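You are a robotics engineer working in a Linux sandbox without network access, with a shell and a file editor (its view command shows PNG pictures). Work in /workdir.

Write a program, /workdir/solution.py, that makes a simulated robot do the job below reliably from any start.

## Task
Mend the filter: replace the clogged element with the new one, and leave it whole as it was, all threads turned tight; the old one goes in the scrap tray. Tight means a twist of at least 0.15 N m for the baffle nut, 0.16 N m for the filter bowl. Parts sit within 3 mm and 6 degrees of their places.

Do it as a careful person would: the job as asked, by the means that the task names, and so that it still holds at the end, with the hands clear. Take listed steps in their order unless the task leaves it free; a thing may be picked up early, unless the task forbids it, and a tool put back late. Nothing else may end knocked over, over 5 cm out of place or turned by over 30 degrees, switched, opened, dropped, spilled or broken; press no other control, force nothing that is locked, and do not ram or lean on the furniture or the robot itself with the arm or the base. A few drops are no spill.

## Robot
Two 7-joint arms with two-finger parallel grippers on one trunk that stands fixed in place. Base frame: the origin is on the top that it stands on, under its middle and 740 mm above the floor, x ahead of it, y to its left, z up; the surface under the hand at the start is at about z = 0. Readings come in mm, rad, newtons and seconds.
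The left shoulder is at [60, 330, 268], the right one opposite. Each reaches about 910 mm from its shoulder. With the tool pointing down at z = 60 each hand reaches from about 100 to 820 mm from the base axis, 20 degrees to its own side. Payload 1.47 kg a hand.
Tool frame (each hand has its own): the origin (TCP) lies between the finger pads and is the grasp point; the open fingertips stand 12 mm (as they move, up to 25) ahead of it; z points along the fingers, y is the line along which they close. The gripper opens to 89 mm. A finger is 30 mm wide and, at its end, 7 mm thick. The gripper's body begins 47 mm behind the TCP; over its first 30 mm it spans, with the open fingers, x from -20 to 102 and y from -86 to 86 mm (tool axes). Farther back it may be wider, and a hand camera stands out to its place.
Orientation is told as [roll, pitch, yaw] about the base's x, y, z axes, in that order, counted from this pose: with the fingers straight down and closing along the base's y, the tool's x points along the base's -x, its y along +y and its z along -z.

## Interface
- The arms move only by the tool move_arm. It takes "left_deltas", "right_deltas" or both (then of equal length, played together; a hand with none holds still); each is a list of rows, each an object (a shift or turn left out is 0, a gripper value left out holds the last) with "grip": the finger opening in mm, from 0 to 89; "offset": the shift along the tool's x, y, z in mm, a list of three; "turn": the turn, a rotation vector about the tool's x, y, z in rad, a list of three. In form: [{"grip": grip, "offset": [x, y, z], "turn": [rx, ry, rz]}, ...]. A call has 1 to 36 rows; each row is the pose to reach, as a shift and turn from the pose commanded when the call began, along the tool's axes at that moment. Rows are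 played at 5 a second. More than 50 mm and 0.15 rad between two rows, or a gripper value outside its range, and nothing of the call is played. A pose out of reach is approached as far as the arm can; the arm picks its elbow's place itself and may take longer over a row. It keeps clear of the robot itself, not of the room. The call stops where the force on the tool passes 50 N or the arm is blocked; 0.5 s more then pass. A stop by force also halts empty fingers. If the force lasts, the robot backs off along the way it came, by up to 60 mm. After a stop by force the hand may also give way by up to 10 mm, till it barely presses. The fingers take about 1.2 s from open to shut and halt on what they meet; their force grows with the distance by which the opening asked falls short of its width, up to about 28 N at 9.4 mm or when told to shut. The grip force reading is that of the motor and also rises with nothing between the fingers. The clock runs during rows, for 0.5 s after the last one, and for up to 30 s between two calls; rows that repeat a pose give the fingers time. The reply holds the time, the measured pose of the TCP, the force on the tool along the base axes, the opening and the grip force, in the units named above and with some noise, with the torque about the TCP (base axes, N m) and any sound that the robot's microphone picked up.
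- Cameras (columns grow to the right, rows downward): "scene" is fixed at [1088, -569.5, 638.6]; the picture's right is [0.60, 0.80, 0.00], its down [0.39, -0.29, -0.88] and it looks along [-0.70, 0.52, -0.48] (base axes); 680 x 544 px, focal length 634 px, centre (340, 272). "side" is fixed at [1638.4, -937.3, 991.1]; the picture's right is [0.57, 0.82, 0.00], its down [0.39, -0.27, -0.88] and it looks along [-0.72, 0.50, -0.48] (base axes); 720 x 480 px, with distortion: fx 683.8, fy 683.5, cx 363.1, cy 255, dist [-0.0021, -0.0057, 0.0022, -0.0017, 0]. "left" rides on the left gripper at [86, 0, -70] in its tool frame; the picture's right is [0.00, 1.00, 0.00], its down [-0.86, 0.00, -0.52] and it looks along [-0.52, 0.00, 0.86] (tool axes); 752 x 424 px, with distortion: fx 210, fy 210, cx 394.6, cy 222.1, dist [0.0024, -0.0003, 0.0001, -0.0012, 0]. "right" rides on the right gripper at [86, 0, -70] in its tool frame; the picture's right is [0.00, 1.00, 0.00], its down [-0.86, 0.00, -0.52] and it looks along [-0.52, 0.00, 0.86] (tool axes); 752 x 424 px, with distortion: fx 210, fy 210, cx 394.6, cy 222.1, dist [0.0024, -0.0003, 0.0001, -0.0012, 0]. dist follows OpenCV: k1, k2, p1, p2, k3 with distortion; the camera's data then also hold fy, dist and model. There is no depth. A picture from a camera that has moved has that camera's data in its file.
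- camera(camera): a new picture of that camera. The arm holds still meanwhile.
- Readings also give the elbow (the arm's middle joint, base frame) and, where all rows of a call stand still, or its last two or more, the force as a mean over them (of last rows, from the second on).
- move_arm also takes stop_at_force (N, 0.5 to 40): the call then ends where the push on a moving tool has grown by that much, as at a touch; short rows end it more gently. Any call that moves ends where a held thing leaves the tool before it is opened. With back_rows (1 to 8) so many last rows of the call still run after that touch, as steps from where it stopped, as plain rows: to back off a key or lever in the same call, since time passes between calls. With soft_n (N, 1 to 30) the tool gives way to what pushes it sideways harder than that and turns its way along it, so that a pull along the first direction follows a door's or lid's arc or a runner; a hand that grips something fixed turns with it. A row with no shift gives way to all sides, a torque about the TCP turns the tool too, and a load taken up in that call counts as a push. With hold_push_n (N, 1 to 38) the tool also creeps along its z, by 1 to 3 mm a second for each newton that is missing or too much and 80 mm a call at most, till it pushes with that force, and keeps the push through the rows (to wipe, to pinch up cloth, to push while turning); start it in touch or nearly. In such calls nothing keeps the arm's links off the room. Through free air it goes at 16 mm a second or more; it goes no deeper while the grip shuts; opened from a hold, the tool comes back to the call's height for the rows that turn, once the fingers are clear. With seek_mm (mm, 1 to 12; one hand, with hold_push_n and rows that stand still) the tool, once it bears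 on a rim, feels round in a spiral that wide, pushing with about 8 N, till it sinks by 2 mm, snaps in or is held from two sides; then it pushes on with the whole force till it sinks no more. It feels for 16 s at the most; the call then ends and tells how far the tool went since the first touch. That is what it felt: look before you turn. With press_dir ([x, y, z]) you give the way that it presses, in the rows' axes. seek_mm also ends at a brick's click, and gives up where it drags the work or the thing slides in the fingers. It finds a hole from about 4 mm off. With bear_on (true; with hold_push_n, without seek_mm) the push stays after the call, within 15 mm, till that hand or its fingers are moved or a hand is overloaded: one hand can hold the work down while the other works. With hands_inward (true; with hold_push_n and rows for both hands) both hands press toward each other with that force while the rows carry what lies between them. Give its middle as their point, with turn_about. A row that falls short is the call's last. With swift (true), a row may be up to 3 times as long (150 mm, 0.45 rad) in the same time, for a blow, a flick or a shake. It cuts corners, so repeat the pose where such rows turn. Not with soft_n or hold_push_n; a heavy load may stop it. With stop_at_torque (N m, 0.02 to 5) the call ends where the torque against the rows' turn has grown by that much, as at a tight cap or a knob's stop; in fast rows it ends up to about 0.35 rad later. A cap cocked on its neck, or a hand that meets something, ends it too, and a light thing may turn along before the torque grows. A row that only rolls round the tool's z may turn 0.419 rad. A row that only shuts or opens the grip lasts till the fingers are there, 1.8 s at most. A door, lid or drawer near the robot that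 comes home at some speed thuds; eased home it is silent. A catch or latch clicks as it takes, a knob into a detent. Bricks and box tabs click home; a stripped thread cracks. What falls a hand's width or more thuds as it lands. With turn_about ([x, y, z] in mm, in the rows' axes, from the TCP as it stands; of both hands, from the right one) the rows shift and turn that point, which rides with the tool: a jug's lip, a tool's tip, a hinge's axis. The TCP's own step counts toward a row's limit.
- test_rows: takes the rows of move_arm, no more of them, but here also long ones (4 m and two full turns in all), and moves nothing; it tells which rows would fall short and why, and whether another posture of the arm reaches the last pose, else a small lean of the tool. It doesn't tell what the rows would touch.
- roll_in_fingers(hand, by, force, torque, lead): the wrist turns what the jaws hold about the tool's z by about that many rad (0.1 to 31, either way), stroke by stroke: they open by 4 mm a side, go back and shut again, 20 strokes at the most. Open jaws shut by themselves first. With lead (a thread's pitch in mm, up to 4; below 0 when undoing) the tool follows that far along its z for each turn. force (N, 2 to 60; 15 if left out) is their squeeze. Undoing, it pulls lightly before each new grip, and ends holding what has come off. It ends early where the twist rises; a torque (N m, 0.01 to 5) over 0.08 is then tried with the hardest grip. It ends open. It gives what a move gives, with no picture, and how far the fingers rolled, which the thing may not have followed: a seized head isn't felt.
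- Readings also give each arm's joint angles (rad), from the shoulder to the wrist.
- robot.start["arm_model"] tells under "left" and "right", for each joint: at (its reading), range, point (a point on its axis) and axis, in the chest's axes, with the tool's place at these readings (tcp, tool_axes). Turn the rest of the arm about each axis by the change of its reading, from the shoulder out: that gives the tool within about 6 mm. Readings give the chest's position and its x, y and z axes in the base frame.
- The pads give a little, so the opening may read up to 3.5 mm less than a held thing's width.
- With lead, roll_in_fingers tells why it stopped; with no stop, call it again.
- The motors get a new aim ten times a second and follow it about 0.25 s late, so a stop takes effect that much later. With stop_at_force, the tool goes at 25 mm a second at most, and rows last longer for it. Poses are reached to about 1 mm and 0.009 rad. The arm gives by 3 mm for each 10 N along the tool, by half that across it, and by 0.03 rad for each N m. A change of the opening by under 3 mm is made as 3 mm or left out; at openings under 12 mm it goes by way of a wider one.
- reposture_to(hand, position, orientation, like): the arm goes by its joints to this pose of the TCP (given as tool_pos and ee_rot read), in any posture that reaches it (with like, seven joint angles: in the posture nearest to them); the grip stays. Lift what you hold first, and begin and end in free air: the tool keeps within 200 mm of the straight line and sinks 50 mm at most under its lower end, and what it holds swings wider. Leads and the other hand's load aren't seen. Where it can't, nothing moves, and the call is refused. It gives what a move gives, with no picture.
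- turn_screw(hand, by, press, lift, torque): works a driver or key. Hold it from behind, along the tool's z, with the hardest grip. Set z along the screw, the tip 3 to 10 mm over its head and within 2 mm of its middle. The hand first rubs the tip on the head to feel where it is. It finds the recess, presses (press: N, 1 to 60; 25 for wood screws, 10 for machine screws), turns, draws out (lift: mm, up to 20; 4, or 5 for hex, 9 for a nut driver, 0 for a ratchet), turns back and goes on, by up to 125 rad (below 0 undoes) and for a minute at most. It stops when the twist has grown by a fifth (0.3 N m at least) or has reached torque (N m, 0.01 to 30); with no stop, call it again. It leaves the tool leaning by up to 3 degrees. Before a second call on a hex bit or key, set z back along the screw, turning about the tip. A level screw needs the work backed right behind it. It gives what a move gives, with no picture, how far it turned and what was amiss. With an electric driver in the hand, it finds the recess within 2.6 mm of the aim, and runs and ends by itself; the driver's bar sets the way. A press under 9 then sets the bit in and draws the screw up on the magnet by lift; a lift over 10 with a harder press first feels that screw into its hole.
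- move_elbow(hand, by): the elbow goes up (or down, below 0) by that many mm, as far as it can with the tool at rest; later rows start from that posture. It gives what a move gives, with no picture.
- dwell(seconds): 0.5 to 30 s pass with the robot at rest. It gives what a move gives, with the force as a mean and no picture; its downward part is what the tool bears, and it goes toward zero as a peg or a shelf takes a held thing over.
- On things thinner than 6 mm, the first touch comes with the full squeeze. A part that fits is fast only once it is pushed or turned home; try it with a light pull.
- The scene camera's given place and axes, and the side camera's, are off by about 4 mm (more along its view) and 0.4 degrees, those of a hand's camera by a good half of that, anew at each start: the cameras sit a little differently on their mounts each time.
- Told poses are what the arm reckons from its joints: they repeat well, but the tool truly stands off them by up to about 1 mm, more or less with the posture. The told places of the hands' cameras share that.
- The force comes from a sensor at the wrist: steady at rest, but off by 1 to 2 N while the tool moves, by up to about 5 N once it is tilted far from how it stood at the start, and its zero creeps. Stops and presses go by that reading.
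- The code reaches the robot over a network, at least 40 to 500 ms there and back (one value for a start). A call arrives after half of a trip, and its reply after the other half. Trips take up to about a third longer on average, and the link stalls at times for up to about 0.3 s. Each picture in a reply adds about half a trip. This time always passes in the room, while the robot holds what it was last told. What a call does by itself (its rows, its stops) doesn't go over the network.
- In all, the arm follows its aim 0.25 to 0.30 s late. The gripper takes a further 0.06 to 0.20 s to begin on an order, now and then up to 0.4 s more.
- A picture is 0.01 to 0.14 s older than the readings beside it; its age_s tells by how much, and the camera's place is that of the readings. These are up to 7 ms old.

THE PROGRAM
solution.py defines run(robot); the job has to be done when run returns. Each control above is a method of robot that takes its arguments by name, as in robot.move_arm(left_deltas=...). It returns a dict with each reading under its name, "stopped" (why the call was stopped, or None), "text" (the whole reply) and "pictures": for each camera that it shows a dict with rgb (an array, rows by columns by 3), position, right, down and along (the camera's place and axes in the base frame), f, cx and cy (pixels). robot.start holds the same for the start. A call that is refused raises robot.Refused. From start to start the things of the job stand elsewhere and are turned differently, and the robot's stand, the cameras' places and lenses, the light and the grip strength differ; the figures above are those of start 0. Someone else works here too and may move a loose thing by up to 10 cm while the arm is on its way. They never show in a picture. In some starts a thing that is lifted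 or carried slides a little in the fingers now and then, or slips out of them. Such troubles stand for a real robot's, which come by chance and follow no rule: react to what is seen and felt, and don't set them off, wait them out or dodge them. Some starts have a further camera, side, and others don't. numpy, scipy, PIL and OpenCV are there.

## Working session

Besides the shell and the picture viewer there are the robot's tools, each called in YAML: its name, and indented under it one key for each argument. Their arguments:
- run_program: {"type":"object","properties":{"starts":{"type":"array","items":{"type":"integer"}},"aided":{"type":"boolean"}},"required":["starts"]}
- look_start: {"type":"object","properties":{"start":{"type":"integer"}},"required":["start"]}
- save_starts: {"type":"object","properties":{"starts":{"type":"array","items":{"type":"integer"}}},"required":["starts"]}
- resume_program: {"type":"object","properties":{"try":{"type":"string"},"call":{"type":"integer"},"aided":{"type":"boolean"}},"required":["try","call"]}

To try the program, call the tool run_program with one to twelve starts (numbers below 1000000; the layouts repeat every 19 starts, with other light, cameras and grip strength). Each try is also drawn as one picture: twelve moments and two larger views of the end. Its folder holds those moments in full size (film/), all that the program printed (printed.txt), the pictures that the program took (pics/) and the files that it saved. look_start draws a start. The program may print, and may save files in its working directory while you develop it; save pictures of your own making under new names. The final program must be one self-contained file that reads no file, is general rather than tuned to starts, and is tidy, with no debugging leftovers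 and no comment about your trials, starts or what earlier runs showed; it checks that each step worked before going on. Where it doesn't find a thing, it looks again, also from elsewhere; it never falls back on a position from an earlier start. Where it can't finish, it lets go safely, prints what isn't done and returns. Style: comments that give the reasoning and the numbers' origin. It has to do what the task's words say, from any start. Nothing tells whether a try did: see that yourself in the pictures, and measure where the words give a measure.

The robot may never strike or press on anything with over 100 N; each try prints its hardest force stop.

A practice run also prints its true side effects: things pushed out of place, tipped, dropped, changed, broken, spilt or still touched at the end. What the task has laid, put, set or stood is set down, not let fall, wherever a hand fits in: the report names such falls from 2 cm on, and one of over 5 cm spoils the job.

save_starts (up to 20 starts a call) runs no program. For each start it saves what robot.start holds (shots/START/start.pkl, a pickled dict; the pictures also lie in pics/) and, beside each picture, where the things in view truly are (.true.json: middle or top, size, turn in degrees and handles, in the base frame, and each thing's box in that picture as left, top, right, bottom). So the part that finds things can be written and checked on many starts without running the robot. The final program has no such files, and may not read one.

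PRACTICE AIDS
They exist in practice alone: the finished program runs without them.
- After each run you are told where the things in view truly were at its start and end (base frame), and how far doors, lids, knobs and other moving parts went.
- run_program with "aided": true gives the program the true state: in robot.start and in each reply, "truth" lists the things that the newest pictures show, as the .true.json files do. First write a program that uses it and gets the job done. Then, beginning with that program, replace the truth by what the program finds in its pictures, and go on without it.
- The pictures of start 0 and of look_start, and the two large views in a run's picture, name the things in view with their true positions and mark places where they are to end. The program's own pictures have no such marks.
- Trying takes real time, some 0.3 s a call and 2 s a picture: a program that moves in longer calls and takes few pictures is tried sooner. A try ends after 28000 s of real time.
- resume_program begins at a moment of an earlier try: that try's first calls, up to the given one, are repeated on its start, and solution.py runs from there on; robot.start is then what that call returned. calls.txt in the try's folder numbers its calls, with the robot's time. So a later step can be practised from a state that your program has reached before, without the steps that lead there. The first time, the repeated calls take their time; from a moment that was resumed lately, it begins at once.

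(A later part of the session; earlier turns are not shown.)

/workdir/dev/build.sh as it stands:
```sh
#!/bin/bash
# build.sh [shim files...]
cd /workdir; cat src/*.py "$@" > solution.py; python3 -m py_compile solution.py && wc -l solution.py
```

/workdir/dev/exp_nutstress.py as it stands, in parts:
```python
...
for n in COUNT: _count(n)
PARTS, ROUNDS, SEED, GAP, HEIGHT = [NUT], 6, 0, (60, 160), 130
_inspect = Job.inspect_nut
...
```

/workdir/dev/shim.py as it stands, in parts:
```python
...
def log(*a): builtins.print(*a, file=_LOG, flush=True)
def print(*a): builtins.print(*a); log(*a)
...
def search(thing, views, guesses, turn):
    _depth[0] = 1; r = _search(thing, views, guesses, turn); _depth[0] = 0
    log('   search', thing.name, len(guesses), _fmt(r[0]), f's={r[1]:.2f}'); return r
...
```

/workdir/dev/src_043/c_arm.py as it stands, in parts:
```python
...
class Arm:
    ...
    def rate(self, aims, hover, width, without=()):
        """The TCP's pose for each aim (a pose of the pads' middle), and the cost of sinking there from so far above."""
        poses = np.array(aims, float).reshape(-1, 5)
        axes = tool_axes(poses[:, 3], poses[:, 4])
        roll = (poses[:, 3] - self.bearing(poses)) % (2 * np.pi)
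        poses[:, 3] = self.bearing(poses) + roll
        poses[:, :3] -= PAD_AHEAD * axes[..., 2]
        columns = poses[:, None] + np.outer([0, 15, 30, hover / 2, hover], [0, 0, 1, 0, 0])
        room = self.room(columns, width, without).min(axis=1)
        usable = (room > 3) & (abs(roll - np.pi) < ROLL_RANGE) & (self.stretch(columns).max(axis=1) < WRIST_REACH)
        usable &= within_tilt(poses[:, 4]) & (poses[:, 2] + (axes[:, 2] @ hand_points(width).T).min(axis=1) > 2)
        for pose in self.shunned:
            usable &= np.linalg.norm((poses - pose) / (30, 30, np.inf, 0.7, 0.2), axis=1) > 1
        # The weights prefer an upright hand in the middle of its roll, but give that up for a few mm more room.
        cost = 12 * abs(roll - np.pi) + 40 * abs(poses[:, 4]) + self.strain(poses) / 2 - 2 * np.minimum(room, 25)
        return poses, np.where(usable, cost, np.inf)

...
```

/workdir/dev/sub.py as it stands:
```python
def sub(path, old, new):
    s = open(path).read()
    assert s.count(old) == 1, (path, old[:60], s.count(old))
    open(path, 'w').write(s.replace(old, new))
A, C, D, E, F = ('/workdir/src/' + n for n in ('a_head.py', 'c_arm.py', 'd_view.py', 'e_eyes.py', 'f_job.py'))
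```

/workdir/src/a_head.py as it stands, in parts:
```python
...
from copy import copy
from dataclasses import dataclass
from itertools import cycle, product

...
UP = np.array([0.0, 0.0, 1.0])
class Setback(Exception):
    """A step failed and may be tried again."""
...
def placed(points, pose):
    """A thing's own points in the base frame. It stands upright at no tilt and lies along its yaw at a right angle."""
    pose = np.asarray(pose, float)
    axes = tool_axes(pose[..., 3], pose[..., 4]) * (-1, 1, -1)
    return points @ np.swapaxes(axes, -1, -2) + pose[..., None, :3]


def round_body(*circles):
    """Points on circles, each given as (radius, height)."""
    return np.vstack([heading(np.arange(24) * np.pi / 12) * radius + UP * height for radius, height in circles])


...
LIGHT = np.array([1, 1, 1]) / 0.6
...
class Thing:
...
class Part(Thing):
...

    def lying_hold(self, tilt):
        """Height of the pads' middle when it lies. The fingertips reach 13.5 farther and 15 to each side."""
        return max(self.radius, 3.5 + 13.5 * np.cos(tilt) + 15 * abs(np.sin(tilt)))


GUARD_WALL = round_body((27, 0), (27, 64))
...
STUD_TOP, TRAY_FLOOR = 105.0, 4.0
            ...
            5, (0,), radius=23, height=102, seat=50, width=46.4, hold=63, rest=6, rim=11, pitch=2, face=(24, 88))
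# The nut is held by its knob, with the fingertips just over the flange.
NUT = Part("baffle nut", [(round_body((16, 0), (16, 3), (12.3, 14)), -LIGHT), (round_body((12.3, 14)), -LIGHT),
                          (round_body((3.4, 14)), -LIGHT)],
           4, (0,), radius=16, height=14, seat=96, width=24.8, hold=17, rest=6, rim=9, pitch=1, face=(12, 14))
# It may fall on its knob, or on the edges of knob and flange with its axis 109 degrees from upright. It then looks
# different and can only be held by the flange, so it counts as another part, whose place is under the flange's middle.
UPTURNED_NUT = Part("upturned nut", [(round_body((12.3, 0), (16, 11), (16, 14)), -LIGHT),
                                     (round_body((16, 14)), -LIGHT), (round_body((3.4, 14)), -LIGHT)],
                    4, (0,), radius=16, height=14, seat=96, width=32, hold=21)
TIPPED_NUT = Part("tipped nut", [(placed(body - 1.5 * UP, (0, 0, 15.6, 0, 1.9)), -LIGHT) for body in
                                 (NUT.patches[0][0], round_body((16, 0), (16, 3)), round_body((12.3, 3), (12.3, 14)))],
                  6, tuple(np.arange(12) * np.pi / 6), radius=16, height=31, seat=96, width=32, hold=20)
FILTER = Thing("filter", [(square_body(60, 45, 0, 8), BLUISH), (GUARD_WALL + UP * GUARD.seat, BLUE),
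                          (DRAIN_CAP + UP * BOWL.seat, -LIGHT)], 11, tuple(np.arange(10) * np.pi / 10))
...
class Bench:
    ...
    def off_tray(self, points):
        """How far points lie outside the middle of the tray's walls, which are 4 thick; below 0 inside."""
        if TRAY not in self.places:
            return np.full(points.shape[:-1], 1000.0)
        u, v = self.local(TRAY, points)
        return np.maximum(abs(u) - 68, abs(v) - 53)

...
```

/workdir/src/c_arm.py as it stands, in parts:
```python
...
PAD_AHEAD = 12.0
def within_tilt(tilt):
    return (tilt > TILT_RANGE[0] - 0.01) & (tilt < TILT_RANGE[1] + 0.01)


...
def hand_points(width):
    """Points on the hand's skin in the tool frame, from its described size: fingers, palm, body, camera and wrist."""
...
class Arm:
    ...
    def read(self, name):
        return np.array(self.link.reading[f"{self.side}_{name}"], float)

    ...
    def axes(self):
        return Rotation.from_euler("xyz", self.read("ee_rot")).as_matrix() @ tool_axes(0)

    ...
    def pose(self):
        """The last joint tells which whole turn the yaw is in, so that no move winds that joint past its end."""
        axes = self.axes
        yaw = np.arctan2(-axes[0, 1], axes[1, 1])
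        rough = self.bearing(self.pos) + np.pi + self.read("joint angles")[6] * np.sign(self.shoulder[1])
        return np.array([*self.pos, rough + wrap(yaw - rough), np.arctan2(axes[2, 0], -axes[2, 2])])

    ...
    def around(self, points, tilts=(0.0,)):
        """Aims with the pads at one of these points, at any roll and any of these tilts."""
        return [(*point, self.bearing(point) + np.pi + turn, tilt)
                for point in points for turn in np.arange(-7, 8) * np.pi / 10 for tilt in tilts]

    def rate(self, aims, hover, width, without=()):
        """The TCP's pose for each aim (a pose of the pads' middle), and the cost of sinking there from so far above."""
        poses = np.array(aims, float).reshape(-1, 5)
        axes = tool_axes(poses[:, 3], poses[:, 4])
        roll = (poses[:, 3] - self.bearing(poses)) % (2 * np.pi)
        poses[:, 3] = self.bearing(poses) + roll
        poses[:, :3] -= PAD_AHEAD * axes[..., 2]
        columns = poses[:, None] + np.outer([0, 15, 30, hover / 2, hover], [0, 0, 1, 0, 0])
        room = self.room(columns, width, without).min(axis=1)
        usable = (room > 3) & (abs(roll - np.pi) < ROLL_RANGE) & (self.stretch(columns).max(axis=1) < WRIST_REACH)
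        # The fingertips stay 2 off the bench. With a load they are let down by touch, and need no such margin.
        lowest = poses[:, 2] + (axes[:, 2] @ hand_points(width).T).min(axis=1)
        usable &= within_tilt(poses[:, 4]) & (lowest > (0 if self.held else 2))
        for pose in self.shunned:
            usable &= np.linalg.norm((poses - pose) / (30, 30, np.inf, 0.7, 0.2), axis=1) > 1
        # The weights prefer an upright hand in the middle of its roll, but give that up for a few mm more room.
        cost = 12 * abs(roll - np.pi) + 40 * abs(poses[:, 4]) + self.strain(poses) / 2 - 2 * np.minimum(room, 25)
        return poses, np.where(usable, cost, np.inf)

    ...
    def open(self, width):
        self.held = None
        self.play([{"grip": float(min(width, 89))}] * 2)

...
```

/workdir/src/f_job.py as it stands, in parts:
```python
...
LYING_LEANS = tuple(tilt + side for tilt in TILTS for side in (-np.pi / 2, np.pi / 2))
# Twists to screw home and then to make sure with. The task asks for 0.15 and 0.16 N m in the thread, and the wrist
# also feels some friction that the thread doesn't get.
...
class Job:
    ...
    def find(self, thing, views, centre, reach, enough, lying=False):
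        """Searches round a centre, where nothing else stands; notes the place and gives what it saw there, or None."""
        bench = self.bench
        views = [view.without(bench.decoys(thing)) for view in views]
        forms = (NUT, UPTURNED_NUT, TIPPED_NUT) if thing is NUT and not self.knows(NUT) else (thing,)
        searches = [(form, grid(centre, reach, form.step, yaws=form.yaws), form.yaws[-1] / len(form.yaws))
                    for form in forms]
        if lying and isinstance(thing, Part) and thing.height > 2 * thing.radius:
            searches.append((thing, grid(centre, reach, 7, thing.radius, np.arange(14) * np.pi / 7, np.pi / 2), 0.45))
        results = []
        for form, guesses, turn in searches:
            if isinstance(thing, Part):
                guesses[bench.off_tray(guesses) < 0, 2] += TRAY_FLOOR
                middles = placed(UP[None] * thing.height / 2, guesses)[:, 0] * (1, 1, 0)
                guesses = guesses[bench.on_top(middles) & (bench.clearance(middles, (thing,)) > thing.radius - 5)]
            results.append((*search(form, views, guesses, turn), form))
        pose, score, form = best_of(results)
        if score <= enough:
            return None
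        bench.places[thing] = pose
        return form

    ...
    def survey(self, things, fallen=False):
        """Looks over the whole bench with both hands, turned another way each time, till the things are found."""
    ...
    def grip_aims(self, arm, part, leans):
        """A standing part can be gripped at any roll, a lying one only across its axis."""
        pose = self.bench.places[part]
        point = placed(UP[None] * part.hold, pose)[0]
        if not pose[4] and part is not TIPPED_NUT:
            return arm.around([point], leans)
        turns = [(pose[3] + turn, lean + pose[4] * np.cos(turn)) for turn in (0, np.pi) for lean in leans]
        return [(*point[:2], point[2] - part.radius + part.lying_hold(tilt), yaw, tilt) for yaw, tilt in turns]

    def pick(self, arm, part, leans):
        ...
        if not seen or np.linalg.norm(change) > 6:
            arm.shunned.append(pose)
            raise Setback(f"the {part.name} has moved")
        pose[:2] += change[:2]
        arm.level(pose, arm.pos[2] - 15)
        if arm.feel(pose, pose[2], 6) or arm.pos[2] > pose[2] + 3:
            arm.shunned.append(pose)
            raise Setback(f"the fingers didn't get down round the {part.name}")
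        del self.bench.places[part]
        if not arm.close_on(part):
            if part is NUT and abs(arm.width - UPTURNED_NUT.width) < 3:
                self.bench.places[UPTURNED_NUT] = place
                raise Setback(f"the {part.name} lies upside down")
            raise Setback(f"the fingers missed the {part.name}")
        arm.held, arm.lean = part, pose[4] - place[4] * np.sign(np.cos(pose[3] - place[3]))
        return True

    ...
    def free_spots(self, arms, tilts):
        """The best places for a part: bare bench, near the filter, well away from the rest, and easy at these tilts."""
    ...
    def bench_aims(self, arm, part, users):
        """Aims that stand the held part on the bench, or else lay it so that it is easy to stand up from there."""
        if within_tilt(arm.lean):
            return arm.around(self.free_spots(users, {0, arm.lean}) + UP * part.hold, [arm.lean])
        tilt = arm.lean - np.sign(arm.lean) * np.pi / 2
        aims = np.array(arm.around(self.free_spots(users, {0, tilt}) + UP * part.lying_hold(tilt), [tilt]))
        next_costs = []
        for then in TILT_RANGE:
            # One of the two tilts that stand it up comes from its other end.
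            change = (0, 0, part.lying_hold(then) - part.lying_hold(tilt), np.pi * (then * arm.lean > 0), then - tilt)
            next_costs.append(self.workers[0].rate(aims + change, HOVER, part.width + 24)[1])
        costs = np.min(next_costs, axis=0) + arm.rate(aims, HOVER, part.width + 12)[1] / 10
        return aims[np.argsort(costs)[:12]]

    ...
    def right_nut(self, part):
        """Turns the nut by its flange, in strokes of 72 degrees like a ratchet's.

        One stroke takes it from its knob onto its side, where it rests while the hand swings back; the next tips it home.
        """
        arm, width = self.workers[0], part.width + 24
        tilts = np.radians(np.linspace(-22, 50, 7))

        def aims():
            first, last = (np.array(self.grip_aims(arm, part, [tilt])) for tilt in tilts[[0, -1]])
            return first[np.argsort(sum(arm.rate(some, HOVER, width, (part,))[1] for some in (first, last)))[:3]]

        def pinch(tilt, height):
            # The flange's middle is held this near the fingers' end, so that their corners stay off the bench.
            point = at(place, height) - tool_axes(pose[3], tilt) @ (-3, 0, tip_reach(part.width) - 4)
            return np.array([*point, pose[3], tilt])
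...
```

run_program:
  starts: [0,1,2,3,5,6,7,8,9,11]
  aided: true

```text
start 0: the program ran to its end; ended at 1805 s after 831 calls; force stops 0; side effects: none; picture: runs/045_start0/film.png
truly, at the start (base frame, mm): new element middle [647.0, -44.0, 17.0], turned 54.0 degrees; baffle nut middle [500.0, -57.0, 103.0], turned 0.0 degrees; filter bowl middle [500.0, -57.0, 101.0], turned 0.0 degrees; bowl guard middle [500.0, -57.0, 82.0], turned 0.0 degrees; clogged element middle [500.0, -57.0, 79.0], turned 0.0 degrees; filter scrap top [199.0, -135.0, 4.0], turned 12.0 degrees; leaflet middle [623.0, 190.0, 133.0], turned -4.0 degrees; scrap tray middle [199.0, -135.0, 15.0], turned 12.0 degrees
truly, at the end (base frame, mm): new element middle [647.0, -44.0, 17.0], turned 54.0 degrees; baffle nut middle [327.0, 278.0, 7.0], turned 27.0 degrees; filter bowl middle [681.0, -257.0, 51.0], turned -13.0 degrees; bowl guard middle [261.0, 82.0, 32.0], turned 32.0 degrees; clogged element middle [500.0, -57.0, 79.0], turned 0.0 degrees; filter scrap top [199.0, -135.0, 4.0], turned 12.0 degrees
e nut t180 z7 gap77 FAIL ut is out of reach make_room9 back_off13 survey8 right_nut2

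start 1: the program ran to its end; ended at 1240 s after 498 calls; force stops 0; side effects: none; picture: runs/045_start1/film.png
truly, at the start (base frame, mm): new element middle [429.0, -139.0, 17.0], turned 120.0 degrees; baffle nut middle [207.0, -76.0, 103.0], turned -45.0 degrees; filter bowl middle [207.0, -76.0, 101.0], turned -45.0 degrees; bowl guard middle [207.0, -76.0, 82.0], turned -45.0 degrees; clogged element middle [207.0, -76.0, 79.0], turned -45.0 degrees; filter scrap top [85.0, 149.0, 4.0], turned -34.0 degrees; leaflet middle [490.0, 75.0, 133.0], turned -60.0 degrees
truly, at the end (base frame, mm): new element middle [429.0, -139.0, 17.0], turned 120.0 degrees; baffle nut middle [251.0, 101.0, 7.0], turned -55.0 degrees; filter bowl middle [329.0, -176.0, 51.0], turned -64.0 degrees; bowl guard middle [366.0, -296.0, 32.0], turned -99.0 degrees; clogged element middle [207.0, -76.0, 79.0], turned -45.0 degrees; filter scrap top [85.0, 149.0, 4.0], turned -34.0 degrees
e nut t180 z7 gap-2 FAIL d the upturned nut make_room2 back_off13 right_nut11

start 2: the program ran to its end; ended at 1516 s after 473 calls; force stops 0; side effects: filter baffle on the floor; picture: runs/045_start2/film.png
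truly, at the start (base frame, mm): new element middle [496.0, 158.0, 17.0], turned -33.0 degrees; baffle nut middle [600.0, 57.0, 103.0], turned 180.0 degrees; filter bowl middle [600.0, 57.0, 101.0], turned 180.0 degrees; bowl guard middle [600.0, 57.0, 82.0], turned 180.0 degrees; clogged element middle [600.0, 57.0, 79.0], turned 180.0 degrees; filter scrap top [767.0, 48.0, 4.0], turned -174.0 degrees
truly, at the end (base frame, mm): new element middle [496.0, 158.0, 17.0], turned -33.0 degrees; baffle nut middle [967.0, -472.0, -726.0], turned -36.0 degrees; filter bowl middle [378.0, 38.0, 51.0], turned 170.0 degrees; bowl guard middle [639.0, 256.0, 32.0], turned -161.0 degrees; clogged element middle [600.0, 57.0, 79.0], turned -180.0 degrees; filter scrap top [767.0, 48.0, 4.0], turned -174.0 degrees
e nut t109 z-726 gap4 FAIL ut is out of reach make_room9 back_off13 survey7

start 3: the program ran to its end; ended at 1902 s after 761 calls; force stops 0; side effects: none; picture: runs/045_start3/film.png
truly, at the start (base frame, mm): new element middle [369.0, -247.0, 17.0], turned -152.0 degrees; baffle nut middle [172.0, -182.0, 103.0], turned -45.0 degrees; filter bowl middle [172.0, -182.0, 101.0], turned -45.0 degrees; bowl guard middle [172.0, -182.0, 82.0], turned -45.0 degrees; clogged element middle [172.0, -182.0, 79.0], turned -45.0 degrees; filter scrap top [108.0, 106.0, 4.0], turned -74.0 degrees; leaflet middle [474.0, 41.0, 133.0], turned -48.0 degrees
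truly, at the end (base frame, mm): new element middle [369.0, -247.0, 17.0], turned -152.0 degrees; baffle nut middle [463.0, -93.0, 17.0], turned 67.0 degrees; filter bowl middle [353.0, -402.0, 51.0], turned -99.0 degrees; bowl guard middle [272.0, -61.0, 32.0], turned -46.0 degrees; clogged element middle [172.0, -182.0, 79.0], turned -45.0 degrees; filter scrap top [108.0, 106.0, 4.0], turned -74.0 degrees
e nut t109 z14 gap53 ok t0 back_off5 right_nut5; e nut t57 z17 gap-16 FAIL ut is out of reach make_room10 back_off13 survey9 right_nut2

start 5: the program ran to its end; ended at 1637 s after 656 calls; force stops 0; side effects: none; picture: runs/045_start5/film.png
truly, at the start (base frame, mm): new element middle [488.0, -53.0, 17.0], turned -142.0 degrees; baffle nut middle [600.0, 57.0, 103.0], turned 180.0 degrees; filter bowl middle [600.0, 57.0, 101.0], turned 180.0 degrees; bowl guard middle [600.0, 57.0, 82.0], turned 180.0 degrees; clogged element middle [600.0, 57.0, 79.0], turned 180.0 degrees; filter scrap top [832.0, 154.0, 4.0], turned 147.0 degrees
truly, at the end (base frame, mm): new element middle [488.0, -53.0, 17.0], turned -142.0 degrees; baffle nut middle [440.0, 238.0, 7.0], turned -128.0 degrees; filter bowl middle [379.0, 78.0, 51.0], turned -179.0 degrees; bowl guard middle [601.0, 258.0, 32.0], turned -161.0 degrees; clogged element middle [600.0, 57.0, 79.0], turned -180.0 degrees; filter scrap top [832.0, 154.0, 4.0], turned 147.0 degrees
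e nut t0 z7 gap119 ok t0 back_off1; e nut t180 z7 gap45 ok t0 back_off1 right_nut1; e nut t109 z14 gap48 ok t0 back_off1 right_nut1; e nut t180 z7 gap147 ok t0 back_off2 survey1 right_nut2; e nut t180 z7 gap55 ok t0 back_off1 right_nut1; e nut t180 z7 gap95 ok t0 back_off2 right_nut1

start 6: the program ran to its end; ended at 1262 s after 511 calls; force stops 0; side effects: none; picture: runs/045_start6/film.png
truly, at the start (base frame, mm): new element middle [128.0, -91.0, 17.0], turned 119.0 degrees; baffle nut middle [193.0, -150.0, 103.0], turned -90.0 degrees; filter bowl middle [193.0, -150.0, 101.0], turned -90.0 degrees; bowl guard middle [193.0, -150.0, 82.0], turned -90.0 degrees; clogged element middle [193.0, -150.0, 79.0], turned -90.0 degrees; filter scrap top [192.0, 142.0, 4.0], turned -113.0 degrees; leaflet middle [590.0, -84.0, 133.0], turned -80.0 degrees
truly, at the end (base frame, mm): new element middle [128.0, -91.0, 17.0], turned 119.0 degrees; baffle nut middle [334.0, 33.0, 7.0], turned -1.0 degrees; filter bowl middle [375.0, -308.0, 51.0], turned -127.0 degrees; bowl guard middle [352.0, -51.0, 32.0], turned -157.0 degrees; clogged element middle [193.0, -150.0, 79.0], turned -90.0 degrees; filter scrap top [192.0, 142.0, 4.0], turned -113.0 degrees
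e nut t180 z7 gap73 FAIL  way: out of reach make_room2 back_off13 survey3 right_nut9

start 7: the program ran to its end; ended at 2233 s after 926 calls; force stops 0; side effects: filter baffle on the floor; picture: runs/045_start7/film.png
truly, at the start (base frame, mm): new element middle [514.0, -351.0, 17.0], turned 170.0 degrees; baffle nut middle [278.0, -146.0, 103.0], turned -45.0 degrees; filter bowl middle [278.0, -146.0, 101.0], turned -45.0 degrees; bowl guard middle [278.0, -146.0, 82.0], turned -45.0 degrees; clogged element middle [278.0, -146.0, 79.0], turned -45.0 degrees; filter scrap top [180.0, 86.0, 4.0], turned -81.0 degrees; leaflet middle [510.0, 89.0, 133.0], turned -51.0 degrees; scrap tray middle [180.0, 86.0, 15.0], turned -81.0 degrees
truly, at the end (base frame, mm): new element middle [495.0, -357.0, 17.0], turned 161.0 degrees; baffle nut middle [333.0, -781.0, -733.0], turned -98.0 degrees; filter bowl middle [378.0, -68.0, 51.0], turned -34.0 degrees; bowl guard middle [458.0, -187.0, 32.0], turned -66.0 degrees; clogged element middle [278.0, -146.0, 79.0], turned -45.0 degrees; filter scrap top [180.0, 86.0, 4.0], turned -81.0 degrees
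e nut t180 z7 gap57 ok t0 back_off2 right_nut1; e nut t180 z7 gap100 ok t0 back_off2 right_nut2; e nut t0 z7 gap6 ok t0 back_off3 right_nut2; e nut t0 z7 gap44 ok t0 back_off1; e nut t180 z-733 gap414 FAIL ut is out of reach make_room3 back_off13 survey3 right_nut9

start 8: the program ran to its end; ended at 1574 s after 543 calls; force stops 0; side effects: none; picture: runs/045_start8/film.png
truly, at the start (base frame, mm): new element middle [538.0, 174.0, 17.0], turned -69.0 degrees; baffle nut middle [600.0, 57.0, 103.0], turned 180.0 degrees; filter bowl middle [600.0, 57.0, 101.0], turned 180.0 degrees; bowl guard middle [600.0, 57.0, 82.0], turned 180.0 degrees; clogged element middle [600.0, 57.0, 79.0], turned 180.0 degrees; filter scrap top [870.0, -4.0, 4.0], turned -173.0 degrees
truly, at the end (base frame, mm): new element middle [538.0, 174.0, 17.0], turned -69.0 degrees; baffle nut middle [550.0, -224.0, 17.0], turned -32.0 degrees; filter bowl middle [379.0, 57.0, 51.0], turned 178.0 degrees; bowl guard middle [680.0, 256.0, 32.0], turned -160.0 degrees; clogged element middle [600.0, 57.0, 79.0], turned -180.0 degrees; filter scrap top [870.0, -4.0, 4.0], turned -173.0 degrees
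e nut t0 z7 gap20 ok t0 back_off1; e nut t109 z14 gap51 ok t0 back_off1 right_nut1; e nut t109 z17 gap-38 FAIL ut is out of reach make_room12 back_off13 survey6

start 9: the program ran to its end; ended at 1470 s after 541 calls; force stops 0; side effects: none; picture: runs/045_start9/film.png
truly, at the start (base frame, mm): new element middle [618.0, -50.0, 17.0], turned -48.0 degrees; baffle nut middle [600.0, 57.0, 103.0], turned 180.0 degrees; filter bowl middle [600.0, 57.0, 101.0], turned 180.0 degrees; bowl guard middle [600.0, 57.0, 82.0], turned 180.0 degrees; clogged element middle [600.0, 57.0, 79.0], turned 180.0 degrees; filter scrap top [783.0, 122.0, 4.0], turned 161.0 degrees; leaflet middle [592.0, -322.0, 133.0], turned -171.0 degrees
truly, at the end (base frame, mm): new element middle [618.0, -50.0, 17.0], turned -48.0 degrees; baffle nut middle [400.0, 257.0, 7.0], turned -165.0 degrees; filter bowl middle [379.0, 58.0, 51.0], turned 178.0 degrees; bowl guard middle [580.0, 257.0, 32.0], turned -162.0 degrees; clogged element middle [600.0, 57.0, 79.0], turned -180.0 degrees; filter scrap top [784.0, 122.0, 4.0], turned 161.0 degrees
e nut t0 z7 gap99 ok t0 back_off1; e nut t0 z7 gap78 ok t0 back_off1; e nut t180 z7 gap39 ok t0 back_off1 right_nut1; e nut t0 z7 gap63 ok t0 back_off1; e nut t109 z14 gap38 ok t0 make_room1 back_off3 survey1 right_nut2; e nut t0 z7 gap43 ok t0 back_off1

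start 11: the program ran to its end; ended at 1447 s after 481 calls; force stops 0; side effects: none; picture: runs/045_start11/film.png
truly, at the start (base frame, mm): new element middle [403.0, -256.0, 17.0], turned 147.0 degrees; baffle nut middle [313.0, -182.0, 103.0], turned -45.0 degrees; filter bowl middle [313.0, -182.0, 101.0], turned -45.0 degrees; bowl guard middle [313.0, -182.0, 82.0], turned -45.0 degrees; clogged element middle [313.0, -182.0, 79.0], turned -45.0 degrees; filter scrap top [179.0, -48.0, 4.0], turned -19.0 degrees; leaflet middle [540.0, -8.0, 133.0], turned -48.0 degrees; scrap tray middle [179.0, -48.0, 15.0], turned -19.0 degrees
truly, at the end (base frame, mm): new element middle [403.0, -256.0, 17.0], turned 147.0 degrees; baffle nut middle [849.0, -436.0, 7.0], turned -23.0 degrees; filter bowl middle [513.0, -342.0, 51.0], turned -60.0 degrees; bowl guard middle [473.0, -203.0, 32.0], turned -58.0 degrees; clogged element middle [313.0, -182.0, 79.0], turned -45.0 degrees; filter scrap top [179.0, -48.0, 4.0], turned -19.0 degrees
e nut t180 z7 gap301 FAIL ut is out of reach make_room12 back_off13 survey9 right_nut1
```

```bash
cd /workdir && grep -H INSPECT runs/045_*/log.txt | sed 's/runs.045_start//; s/.log.txt:INSPECT//; s/, 0.0\]//; s/baffle nut/NUT/; s/ nut//; s/\.0,/,/g' | tr -d "'" | cut -c1-110 | python3 -c "
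import sys,re
ok=0
for l in sys.stdin:
    m=re.search(r'\(\[([-\d., ]+)\], (\d+),',l); f=re.search(r'\((NUT|upturned|tipped), \[([-\d., ]+)',l)
    if m and f:
        t=int(m[2]); c=[float(x) for x in m[1].split(',')]; p=[float(x) for x in f[2].split(',')[:2]]
        want='NUT' if t<30 else 'upturned' if t>150 else 'tipped'
        if want==f[1] and abs(c[0]-p[0])+abs(c[1]-p[1])<12: ok+=1; continue
    print(l.rstrip())
print('ok',ok)" | head -60
```

```text
0 [(NUT, [329.87, 275.46, 0, 0.0)] ([327, 278, 7.0], 180, 27.0)
0 [(tipped, [476.08, -260.54, 0, -0.18)] ([327, 278, 7.0], 180, 27.0)
0 [] ([327, 278, 7.0], 180, 27.0)
0 [] ([327, 278, 7.0], 180, 27.0)
0 [] ([327, 278, 7.0], 180, 27.0)
0 [] ([327, 278, 7.0], 180, 27.0)
0 [] ([327, 278, 7.0], 180, 27.0)
0 [] ([327, 278, 7.0], 180, 27.0)
0 [] ([327, 278, 7.0], 180, 27.0)
0 [] ([327, 278, 7.0], 180, 27.0)
0 [(tipped, [637.63, -35.03, 0, 5.2)] ([327, 278, 7.0], 180, 27.0)
0 [(NUT, [331.36, 269.68, 0, 2.15)] ([327, 278, 7.0], 180, 27.0)
0 [(NUT, [331.24, 279.95, 0, 0.0)] ([327, 278, 7.0], 180, 27.0)
0 [(NUT, [330, 278.15, 0, 0.0)] ([327, 278, 7.0], 180, 27.0)
0 [(NUT, [331.49, 271.7, 0, 2.0)] ([327, 278, 7.0], 180, 27.0)
0 [(NUT, [331.61, 269.45, 0, 2.21)] ([327, 278, 7.0], 180, 27.0)
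0 [(NUT, [331.34, 279.96, 0, 0.0)] ([327, 278, 7.0], 180, 27.0)
0 [(NUT, [330.01, 277.57, 0, 0.0)] ([327, 278, 7.0], 180, 27.0)
1 [(upturned, [247.34, 103.53, 0, 0.0)] ([247, 103, 7.0], 0, -57.0)
1 [(upturned, [248.59, 103, 0, 0.0)] ([248, 103, 7.0], 0, -56.0)
1 [(upturned, [249.02, 102.74, 0, 0.0)] ([249, 102, 7.0], 0, -56.0)
1 [(upturned, [248.59, 103.05, 0, 0.0)] ([248, 102, 7.0], 0, -56.0)
1 [(upturned, [249.32, 102.57, 0, 0.0)] ([248, 102, 7.0], 0, -56.0)
1 [(upturned, [248.33, 103.05, 0, 0.0)] ([248, 102, 7.0], 0, -56.0)
1 [(upturned, [249.56, 102.42, 0, 0.0)] ([249, 102, 7.0], 0, -56.0)
1 [(NUT, [45.27, -256.37, 0, 1.83)] ([250, 102, 7.0], 0, -56.0)
1 [(upturned, [251.07, 102.15, 0, 0.0)] ([250, 102, 7.0], 0, -56.0)
1 [(NUT, [45.01, -256.61, 0, 1.88)] ([251, 101, 7.0], 0, -55.0)
1 [(upturned, [251.49, 101.65, 0, 0.0)] ([251, 101, 7.0], 0, -55.0)
1 [(upturned, [251.3, 101.93, 0, 0.0)] ([251, 101, 7.0], 0, -55.0)
11 [(NUT, [-5.68, 292.68, 0, 2.31)] ([849, -436, 7.0], 180, -23.0)
11 [(tipped, [377.28, -394.89, 0, 4.12)] ([849, -436, 7.0], 180, -23.0)
11 [(NUT, [839.5, -436.89, 0, 5.84)] ([849, -436, 7.0], 180, -23.0)
11 [(NUT, [846.26, -420.68, 0, 5.54)] ([849, -436, 7.0], 180, -23.0)
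11 [] ([849, -436, 7.0], 180, -23.0)
11 [(NUT, [-69.8, 349.04, 0, 0.0)] ([849, -436, 7.0], 180, -23.0)
11 [] ([849, -436, 7.0], 180, -23.0)
11 [(NUT, [842.45, -429.92, 0, 5.76)] ([849, -436, 7.0], 180, -23.0)
11 [(NUT, [-60.02, 362.75, 0, 1.91)] ([849, -436, 7.0], 180, -23.0)
11 [(NUT, [839.21, -436.31, 0, 5.8)] ([849, -436, 7.0], 180, -23.0)
11 [(NUT, [846.16, -420.99, 0, 5.55)] ([849, -436, 7.0], 180, -23.0)
11 [(NUT, [-69.21, 348.98, 0, 0.0)] ([849, -436, 7.0], 180, -23.0)
11 [] ([849, -436, 7.0], 180, -23.0)
11 [(NUT, [844.22, -429.64, 0, 5.22)] ([849, -436, 7.0], 180, -23.0)
11 [] ([849, -436, 7.0], 180, -23.0)
11 [(NUT, [-57.88, 361.76, 0, 1.61)] ([849, -436, 7.0], 180, -23.0)
2 [] ([967, -472, -726.0], 109, -36.0)
2 [] ([967, -472, -726.0], 109, -36.0)
2 [] ([967, -472, -726.0], 109, -36.0)
2 [(NUT, [816.28, 105.84, 4, 5.06)] ([967, -472, -726.0], 109, -36.0)
2 [(NUT, [504.31, -488.96, 0, 4.85)] ([967, -472, -726.0], 109, -36.0)
2 [] ([967, -472, -726.0], 109, -36.0)
2 [(NUT, [-15.22, 311.57, 0, 4.69)] ([967, -472, -726.0], 109, -36.0)
2 [] ([967, -472, -726.0], 109, -36.0)
2 [(NUT, [505.66, -489.81, 0, 4.72)] ([967, -472, -726.0], 109, -36.0)
2 [(NUT, [-46.15, 228.55, 0, 0.58)] ([967, -472, -726.0], 109, -36.0)
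2 [(NUT, [-1.09, 376.21, 0, 4.68)] ([967, -472, -726.0], 109, -36.0)
2 [(NUT, [-1.48, 376.24, 0, 4.65)] ([967, -472, -726.0], 109, -36.0)
2 [] ([967, -472, -726.0], 109, -36.0)
2 [(NUT, [502.46, -488.01, 0, 5.07)] ([967, -472, -726.0], 109, -36.0)
```

```bash
cd /workdir && cat > dev/story.sh <<'E'
#!/bin/bash
# story.sh run start dropnumber lines
awk -v n=$3 '/DROPPED/{f++} f==n' /workdir/runs/$1_start$2/log.txt | grep -E "^(Setb|DROP|INSP|>> (drag|put|pick|right_nut|survey|make_room))" | sed 's/>> //; s/Setback: the /!/; s/baffle nut/NUT/; s/ nut//; s/ _$//; s/\.0,/,/g' | cut -c1-100 | uniq | head -$4 | tr '\n' '|'; echo
E
chmod +x dev/story.sh; for a in "0 1" "1 1" "6 1" "3 1" "11 1"; do echo "== $a"; dev/story.sh 045 $a 34; done
```

```text
== 0 1
DROPPED e t180 z7 gap77 [327. 278.   7.]|survey|INSPECT [('NUT', '[329.87, 275.46, 0, 0, 0.0]')] ([327, 278, 7.0], 180, 27.0)|pick right NUT|make_room NUT|drag right NUT|!NUT is out of reach.|INSPECT [('tipped', '[476.08, -260.54, 0, -0.18, 0.0]')] ([327, 278, 7.0], 180, 27.0)|right_nut tipped|pick right tipped|make_room tipped|pick right bowl guard|put_down right|pick right tipped|!tipped isn't where it was.|INSPECT [] ([327, 278, 7.0], 180, 27.0)|!nut isn't seen to lie on its flange.|INSPECT [] ([327, 278, 7.0], 180, 27.0)|!nut isn't seen to lie on its flange.|INSPECT [('tipped', '[637.63, -35.03, 0, 5.2, 0.0]')] ([327, 278, 7.0], 180, 27.0)|right_nut tipped|pick right tipped|!tipped isn't where it was.|survey|INSPECT [('NUT', '[331.36, 269.68, 0, 2.15, 0.0]')] ([327, 278, 7.0], 180, 27.0)|pick right NUT|make_room NUT|drag right NUT|!NUT is out of reach.|survey|INSPECT [('NUT', '[331.24, 279.95, 0, 0, 0.0]')] ([327, 278, 7.0], 180, 27.0)|pick right NUT|make_room NUT|drag right NUT|
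== 1 1
DROPPED e t180 z7 gap-2 [340. 114.   7.]|INSPECT [('upturned', '[341.13, 114.37, 0, 0, 0.0]')] ([340, 114, 7.0], 180, 13.0)|right_nut upturned|pick right upturned|put_down right|INSPECT [('upturned', '[247.34, 103.53, 0, 0, 0.0]')] ([247, 103, 7.0], 0, -57.0)|right_nut upturned|pick right upturned|!fingers missed the upturned.|INSPECT [('upturned', '[248.59, 103, 0, 0, 0.0]')] ([248, 103, 7.0], 0, -56.0)|right_nut upturned|pick right upturned|!fingers missed the upturned.|INSPECT [('upturned', '[249.02, 102.74, 0, 0, 0.0]')] ([249, 102, 7.0], 0, -56.0)|right_nut upturned|pick right upturned|!fingers missed the upturned.|INSPECT [('upturned', '[248.59, 103.05, 0, 0, 0.0]')] ([248, 102, 7.0], 0, -56.0)|right_nut upturned|pick right upturned|!fingers missed the upturned.|INSPECT [('upturned', '[249.32, 102.57, 0, 0, 0.0]')] ([248, 102, 7.0], 0, -56.0)|right_nut upturned|pick right upturned|!fingers missed the upturned.|INSPECT [('upturned', '[248.33, 103.05, 0, 0, 0.0]')] ([248, 102, 7.0], 0, -56.0)|right_nut upturned|pick right upturned|!fingers missed the upturned.|INSPECT [('upturned', '[249.56, 102.42, 0, 0, 0.0]')] ([249, 102, 7.0], 0, -56.0)|right_nut upturned|pick right upturned|!fingers missed the upturned.|INSPECT [('NUT', '[45.27, -256.37, 0, 1.83, 0.0]')] ([250, 102, 7.0], 0, -56.0)|
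== 6 1
DROPPED e t180 z7 gap73 [523. 208.   7.]|INSPECT [('tipped', '[256.06, 197.91, 0, 4.16, 0.0]')] ([523, 208, 7.0], 180, -26.0)|right_nut tipped|pick right tipped|!tipped isn't where it was.|survey|INSPECT [('upturned', '[523.61, 210.36, 0, 0, 0.0]')] ([523, 208, 7.0], 180, -26.0)|right_nut upturned|pick right upturned|put_down right|INSPECT [('upturned', '[332.46, 33.08, 0, 0, 0.0]')] ([333, 33, 7.0], 0, 0.0)|right_nut upturned|pick right upturned|!fingers missed the upturned.|survey|INSPECT [('upturned', '[332.23, 33.92, 0, 0, 0.0]')] ([333, 33, 7.0], 0, 0.0)|right_nut upturned|pick right upturned|!fingers missed the upturned.|INSPECT [('tipped', '[362.66, -169.34, 0, 2.2, 0.0]')] ([333, 33, 7.0], 0, 0.0)|right_nut tipped|pick right tipped|pick left tipped|make_room tipped|pick right bowl guard|!bowl guard has moved.|right_nut tipped|pick right tipped|pick left tipped|make_room tipped|pick right bowl guard|put_down right|pick right tipped|!tipped isn't where it was.|
== 3 1
DROPPED e t109 z14 gap53 [ 383. -124.   14.]|INSPECT [('tipped', '[384.98, -130.42, 0, 1.63, 0.0]')] ([383, -124, 14.0], 109, -165.0)|right_nut tipped|pick right tipped|!tipped has moved.|right_nut tipped|pick right tipped|!fingers missed the tipped.|INSPECT [('tipped', '[393.57, -130.03, 0, 0.88, 0.0]')] ([395, -126, 14.0], 109, 160.0)|right_nut tipped|pick right tipped|put_down right|Setback: there is no room to turn the over.|INSPECT [('tipped', '[393.31, -163.39, 0, 0.49, 0.0]')] ([397, -160, 14.0], 109, 132.0)|right_nut tipped|pick right tipped|put_down right|Setback: there is no room to turn the over.|INSPECT [('tipped', '[372.06, -144.25, 0, 0.6, 0.0]')] ([376, -139, 14.0], 109, 135.0)|right_nut tipped|pick right tipped|put_down right|INSPECT [('NUT', '[374.71, -143.93, 0, 0, 0.0]')] ([374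, -142, 7.0], 0, 88.0)|pick right NUT|put_down right|pick right NUT|
== 11 1
DROPPED e t180 z7 gap301 [ 849. -436.    7.]|survey|INSPECT [('NUT', '[-5.68, 292.68, 0, 2.31, 0.0]')] ([849, -436, 7.0], 180, -23.0)|pick right NUT|pick left NUT|make_room NUT|drag right NUT|drag left NUT|!NUT is out of reach.|INSPECT [('tipped', '[377.28, -394.89, 0, 4.12, 0.0]')] ([849, -436, 7.0], 180, -23.0)|right_nut tipped|pick right tipped|pick left tipped|make_room tipped|pick right bowl guard|put_down right|pick right tipped|!tipped isn't where it was.|survey|INSPECT [('NUT', '[839.5, -436.89, 0, 5.84, 0.0]')] ([849, -436, 7.0], 180, -23.0)|pick right NUT|pick left NUT|make_room NUT|drag right NUT|!NUT isn't where it was.|INSPECT [('NUT', '[846.26, -420.68, 0, 5.54, 0.0]')] ([849, -436, 7.0], 180, -23.0)|pick right NUT|pick left NUT|make_room NUT|drag right NUT|drag left NUT|!NUT is out of reach.|INSPECT [] ([849, -436, 7.0], 180, -23.0)|survey|
```

```bash
cd /workdir && cat > /tmp/tab.py <<'E'
import re,glob,sys,numpy as np
rows=[]
for f in glob.glob(f'runs/{sys.argv[1]}_*/log.txt'):
    L=open(f).read().split('\n')
    for i,l in enumerate(L):
        if l.startswith('INSPECT') and 'search tipped' in L[i-1]:
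            m=re.search(r'\(\[([-\d., ]+)\], (\d+),',l)
            if not m: continue
            c=np.array(eval(m[1])); sc=[float(x.split('s=')[1]) for x in L[i-3:i]]
            p=np.array(eval(re.search(r'\[.*\]',L[i-3])[0]))
            n=0
            for x in L[i-4::-1]:
                if 'inspect_nut' in x: break
                n+='shot' in x
            rows.append((int(m[2]) if np.linalg.norm(p[:2]-c[:2])<20 else -1,n,*sc))
R=np.array(rows)
for t in sorted(set(R[:,0])):
    r=R[R[:,0]==t]; print(t,len(r),'views',np.bincount(r[:,1].astype(int)),'N',np.percentile(r[:,2],[0,50,100]),'U',np.percentile(r[:,3],[0,50,100]),'T',np.percentile(r[:,4],[0,50,100]),'T/max',np.percentile(r[:,4]/np.maximum(r[:,2:4].max(1),.01),[0,10,50,90,100]).round(2),'U/N',np.percentile(r[:,3]/np.maximum(r[:,2],.01),[0,10,50,90,100]).round(2))
E
python3 /tmp/tab.py 045; for a in "3 2" "8 3" "7 5"; do echo "== $a"; dev/story.sh 045 $a 12; done
```

```text
-1.0 39 views [ 0  2  0 37] N [0.02 0.12 0.29] U [0.03 0.12 0.28] T [0.06 0.21 0.36] T/max [0.94 1.08 1.67 2.43 3.33] U/N [0.5  0.8  1.   1.22 1.5 ]
0.0 38 views [ 0  0  2 36] N [0.29 0.49 0.58] U [0.37 0.49 0.58] T [0.26 0.32 0.41] T/max [0.53 0.54 0.61 0.71 0.73] U/N [0.76 0.81 0.98 1.46 1.6 ]
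57.0 1 views [0 0 0 1] N [0.27 0.27 0.27] U [0.18 0.18 0.18] T [0.37 0.37 0.37] T/max [1.37 1.37 1.37 1.37 1.37] U/N [0.67 0.67 0.67 0.67 0.67]
109.0 7 views [0 0 3 4] N [0.21 0.29 0.36] U [0.3  0.31 0.36] T [0.43 0.46 0.53] T/max [1.19 1.24 1.48 1.63 1.68] U/N [0.86 0.97 1.14 1.34 1.57]
180.0 11 views [ 0  0  0 11] N [0.26 0.31 0.36] U [0.39 0.59 0.68] T [0.24 0.27 0.3 ] T/max [0.4  0.42 0.44 0.7  0.77] U/N [1.33 1.5  1.87 2.03 2.1 ]
== 3 2
DROPPED e t57 z17 gap-16 [463. -93.  17.]|put_down right|!NUT isn't where it was.|INSPECT [('tipped', '[360.33, -237.48, 0, -0.42, 0.0]')] ([463, -93, 17.0], 57, 67.0)|right_nut tipped|pick right tipped|!tipped isn't where it was.|INSPECT [('tipped', '[467.1, -97.38, 0, 2.14, 0.0]')] ([463, -93, 17.0], 57, 67.0)|right_nut tipped|pick right tipped|make_room tipped|drag right tipped|
== 8 3
DROPPED e t109 z17 gap-38 [ 550. -224.   17.]|INSPECT [('NUT', '[-33.71, -42.54, 0, 0.07, 0.0]')] ([550, -224, 17.0], 109, -32.0)|pick left NUT|make_room NUT|drag left NUT|!NUT is out of reach.|INSPECT [('NUT', '[-34.37, -42.52, 0, 0.08, 0.0]')] ([550, -224, 17.0], 109, -32.0)|pick left NUT|make_room NUT|drag left NUT|!NUT is out of reach.|survey|
== 7 5
DROPPED e t180 z-733 gap414 [ 333. -781. -733.]|survey|INSPECT [('NUT', '[81.96, 405.26, 0, 2.91, 0.0]')] ([333, -781, -733.0], 180, -98.0)|pick right NUT|pick left NUT|make_room NUT|drag right NUT|drag left NUT|!NUT is out of reach.|INSPECT [('tipped', '[378.75, -275.96, 0, 4.47, 0.0]')] ([333, -781, -733.0], 180, -98.0)|right_nut tipped|pick right tipped|
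```

```bash
cd /workdir && python3 - <<'E'
import sys; sys.path.insert(0,'dev')
from sub import *
sub(A,"from dataclasses import dataclass\n","from dataclasses import dataclass, replace\n")
sub(A,'''
    def lying_hold(self, tilt):
        """Height of the pads' middle when it lies. The fingertips reach 13.5 farther and 15 to each side."""
        return max(self.radius, 3.5 + 13.5 * np.cos(tilt) + 15 * abs(np.sin(tilt)))
''','')
s=open(A).read()
a=s.index('# The nut is held by its knob'); b=s.index('FILTER = Thing(')
s=s[:a]+'''# The nut is held by its knob, with the fingertips just over the flange.
NUT_BODIES = round_body((16, 0), (16, 3), (12.3, 14)), round_body((16, 0), (16, 3)), round_body((12.3, 3), (12.3, 14))
NUT_HOLE = (round_body((3.4, 14)), -LIGHT)
NUT = Part("baffle nut", [(NUT_BODIES[0], -LIGHT), (round_body((12.3, 14)), -LIGHT), NUT_HOLE], 4, (0,),
           radius=16, height=14, seat=96, width=24.8, hold=17, rest=6, rim=9, pitch=1, face=(12, 14))
# It may fall on its knob, or on the edges of knob and flange with its axis 109 degrees from upright. It then looks
# different and can only be held by the flange, so it counts as another part, whose place is under the flange's middle.
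UPTURNED_NUT = replace(NUT, name="upturned nut", width=32,
                       patches=[(14 * UP - NUT_BODIES[0], -LIGHT), (round_body((16, 14)), -LIGHT), NUT_HOLE])
TIPPED_NUT = replace(NUT, name="tipped nut", width=32, height=31, step=6, yaws=tuple(np.arange(12) * np.pi / 6),
                     patches=[(placed(body - 1.5 * UP, (0, 0, 15.6, 0, 1.9)), -LIGHT) for body in NUT_BODIES])
NUT_FORMS = (NUT, UPTURNED_NUT, TIPPED_NUT)
'''+s[b:]
open(A,'w').write(s)
sub(C,'''        # The fingertips stay 2 off the bench. With a load they are let down by touch, and need no such margin.
        lowest = poses[:, 2] + (axes[:, 2] @ hand_points(width).T).min(axis=1)
        usable &= within_tilt(poses[:, 4]) & (lowest > (0 if self.held else 2))
''','''        usable &= within_tilt(poses[:, 4]) & (poses[:, 2] + (axes[:, 2] @ hand_points(width).T).min(axis=1) > 2)
''')
sub(C,'''        poses[:, :3] -= PAD_AHEAD * axes[..., 2]
''','''        # The fingertips reach 13.5 farther and 15 to each side; a low aim is raised to keep them 3.5 off the ground.
        ground = TRAY_FLOOR * (self.bench.off_tray(poses) < 0)
        poses[:, 2] = np.maximum(poses[:, 2], ground + 3.5 + 13.5 * np.cos(poses[:, 4]) + 15 * abs(np.sin(poses[:, 4])))
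        poses[:, :3] -= PAD_AHEAD * axes[..., 2]
''')
sub(F,'''        turns = [(pose[3] + turn, lean + pose[4] * np.cos(turn)) for turn in (0, np.pi) for lean in leans]
        return [(*point[:2], point[2] - part.radius + part.lying_hold(tilt), yaw, tilt) for yaw, tilt in turns]
''','''        return [(*point, pose[3] + turn, lean + pose[4] * np.cos(turn)) for turn in (0, np.pi) for lean in leans]
''')
sub(F,'''            return arm.around(self.free_spots(users, {0, arm.lean}) + UP * part.hold, [arm.lean])
''','''            later = STROKE_TILTS[[0, -1]] if part in (UPTURNED_NUT, TIPPED_NUT) else [0]
            return arm.around(self.free_spots(users, {arm.lean, *later}) + UP * part.hold, [arm.lean])
''')
sub(F,"UP * part.lying_hold(tilt), [tilt]))","UP * part.radius, [tilt]))")
sub(F,"change = (0, 0, part.lying_hold(then) - part.lying_hold(tilt), np.pi * (then * arm.lean > 0), then - tilt)","change = (0, 0, 0, np.pi * (then * arm.lean > 0), then - tilt)")
sub(F,'''# Twists to screw home''','''# A stroke that turns the nut over. At its ends the fingers' corners only just stay off the bench.
STROKE_TILTS = np.radians(np.linspace(-22, 50, 7))
# Twists to screw home''')
sub(F,'''        arm, width = self.workers[0], part.width + 24
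        tilts = np.radians(np.linspace(-22, 50, 7))
''','''        arm, width, tilts = self.workers[0], part.width + 24, STROKE_TILTS
''')
sub(F,'''        One stroke takes it from its knob onto its side, where it rests while the hand swings back; the next tips it home.
''','''        One takes it from its knob onto its side, where it rests while the hand swings back; the next tips it home.
''')
sub(F,"forms = (NUT, UPTURNED_NUT, TIPPED_NUT) if thing is NUT","forms = NUT_FORMS if thing is NUT")
sub(F,'''            results.append((*search(form, views, guesses, turn), form))
''','''            pose, score = search(form, views, guesses, turn)
            # With more forms to try, a chance match is likelier, so the others have to match clearly better.
            results.append((pose, score if form is thing else 0.85 * score, form))
''')
sub(F,'''            if part is NUT and abs(arm.width - UPTURNED_NUT.width) < 3:
                self.bench.places[UPTURNED_NUT] = place
                raise Setback(f"the {part.name} lies upside down")
''','''            # In glare the nut's two faces look alike; the width tells which of them is up.
            for form in (NUT, UPTURNED_NUT):
                if part in NUT_FORMS and abs(arm.width - form.width) < 3:
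                    self.bench.places[form] = place
                    raise Setback("the nut lies another way up than it seemed to")
''')
sub(F,'''        del self.bench.places[part]
        raise Setback(f"the {part.name} is out of reach")
''','''        # What was seen there may be something else, so the next try starts from the best match on the whole bench.
        del self.bench.places[part]
        self.survey([part], fallen=True)
        raise Setback(f"the {part.name} is out of reach")
''')
E
grep -n "lying_hold" src/*.py dev/*.py | head; awk 'length>120{print FILENAME": "FNR}' src/*.py; sed -n '/def recover/,/def set_aside/p' src/f_job.py
```

```text
dev/solution_042.py:109:    def lying_hold(self, tilt):
dev/solution_042.py:945:        return [(*point[:2], point[2] - part.radius + part.lying_hold(tilt), yaw, tilt) for yaw, tilt in turns]
dev/solution_042.py:1027:        aims = np.array(arm.around(self.free_spots(users, {0, tilt}) + UP * part.lying_hold(tilt), [tilt]))
dev/solution_042.py:1031:            change = (0, 0, part.lying_hold(then) - part.lying_hold(tilt), np.pi * (then * arm.lean > 0), then - tilt)
dev/t_lay.py:11:        poses = np.array(a.around([at(mid, part.lying_hold(tilt))], [tilt]))
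    def recover(self, part):
        """Sees to it that the hands are free for a part, and that one which has got away can be taken again."""
        for arm in self.arms:
            if arm.held not in (None, part):
                self.set_aside(arm.held)
        if part is not NUT:
            return self.locate(part)
        for _ in range(4):
            if self.knows(NUT):
                return
            for form in filter(self.knows, (UPTURNED_NUT, TIPPED_NUT)):
                self.right_nut(form)
            self.locate(NUT)
            self.inspect_nut()
        raise Setback("the nut isn't seen to lie on its flange")

    def make_room(self, part):
        """Moves a taller part that crowds this one, or else this one; tells whether a hand could get at either."""
        places = self.bench.places
        for other in (GUARD, BOWL):
            if other in places and other.height > part.height and np.hypot(*(places[other] - places[part])[:2]) < 100:
                self.set_aside(other)
                return True
        return any(self.drag(arm, part) for arm in self.workers)

    def grasp(self, part, tilt=0.0):
        """Gets a part into a hand from wherever it is; gives that arm."""
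        self.recover(part)
        for arm in self.arms:
            if arm.held is part:
                return arm
        if part in self.bench.stack:
            self.take_off(self.workers[0], part, tilt)
            return self.workers[0]
        # The clogged element may as well lie in the tray.
        choices = (LYING_LEANS, STANDING_LEANS) if part is OLD else (STANDING_LEANS, LYING_LEANS)
        for _ in range(3):
            for arm, leans in product(self.workers, choices):
                if self.pick(arm, part, leans):
                    self.lift(arm)
                    return arm
            if not self.make_room(part):
                break
        # What was seen there may be something else, so the next try starts from the best match on the whole bench.
        del self.bench.places[part]
        self.survey([part], fallen=True)
        raise Setback(f"the {part.name} is out of reach")

    def set_aside(self, part, for_arms=()):
```

```bash
cd /workdir && sed -i 's/\[NUT\], 6, 0, (60, 160), 130/[NUT], 6, 0, (70, 160), 90/' dev/exp_nutstress.py && dev/build.sh dev/shim.py dev/exp_nutstress.py
```

```text
1582 solution.py
```

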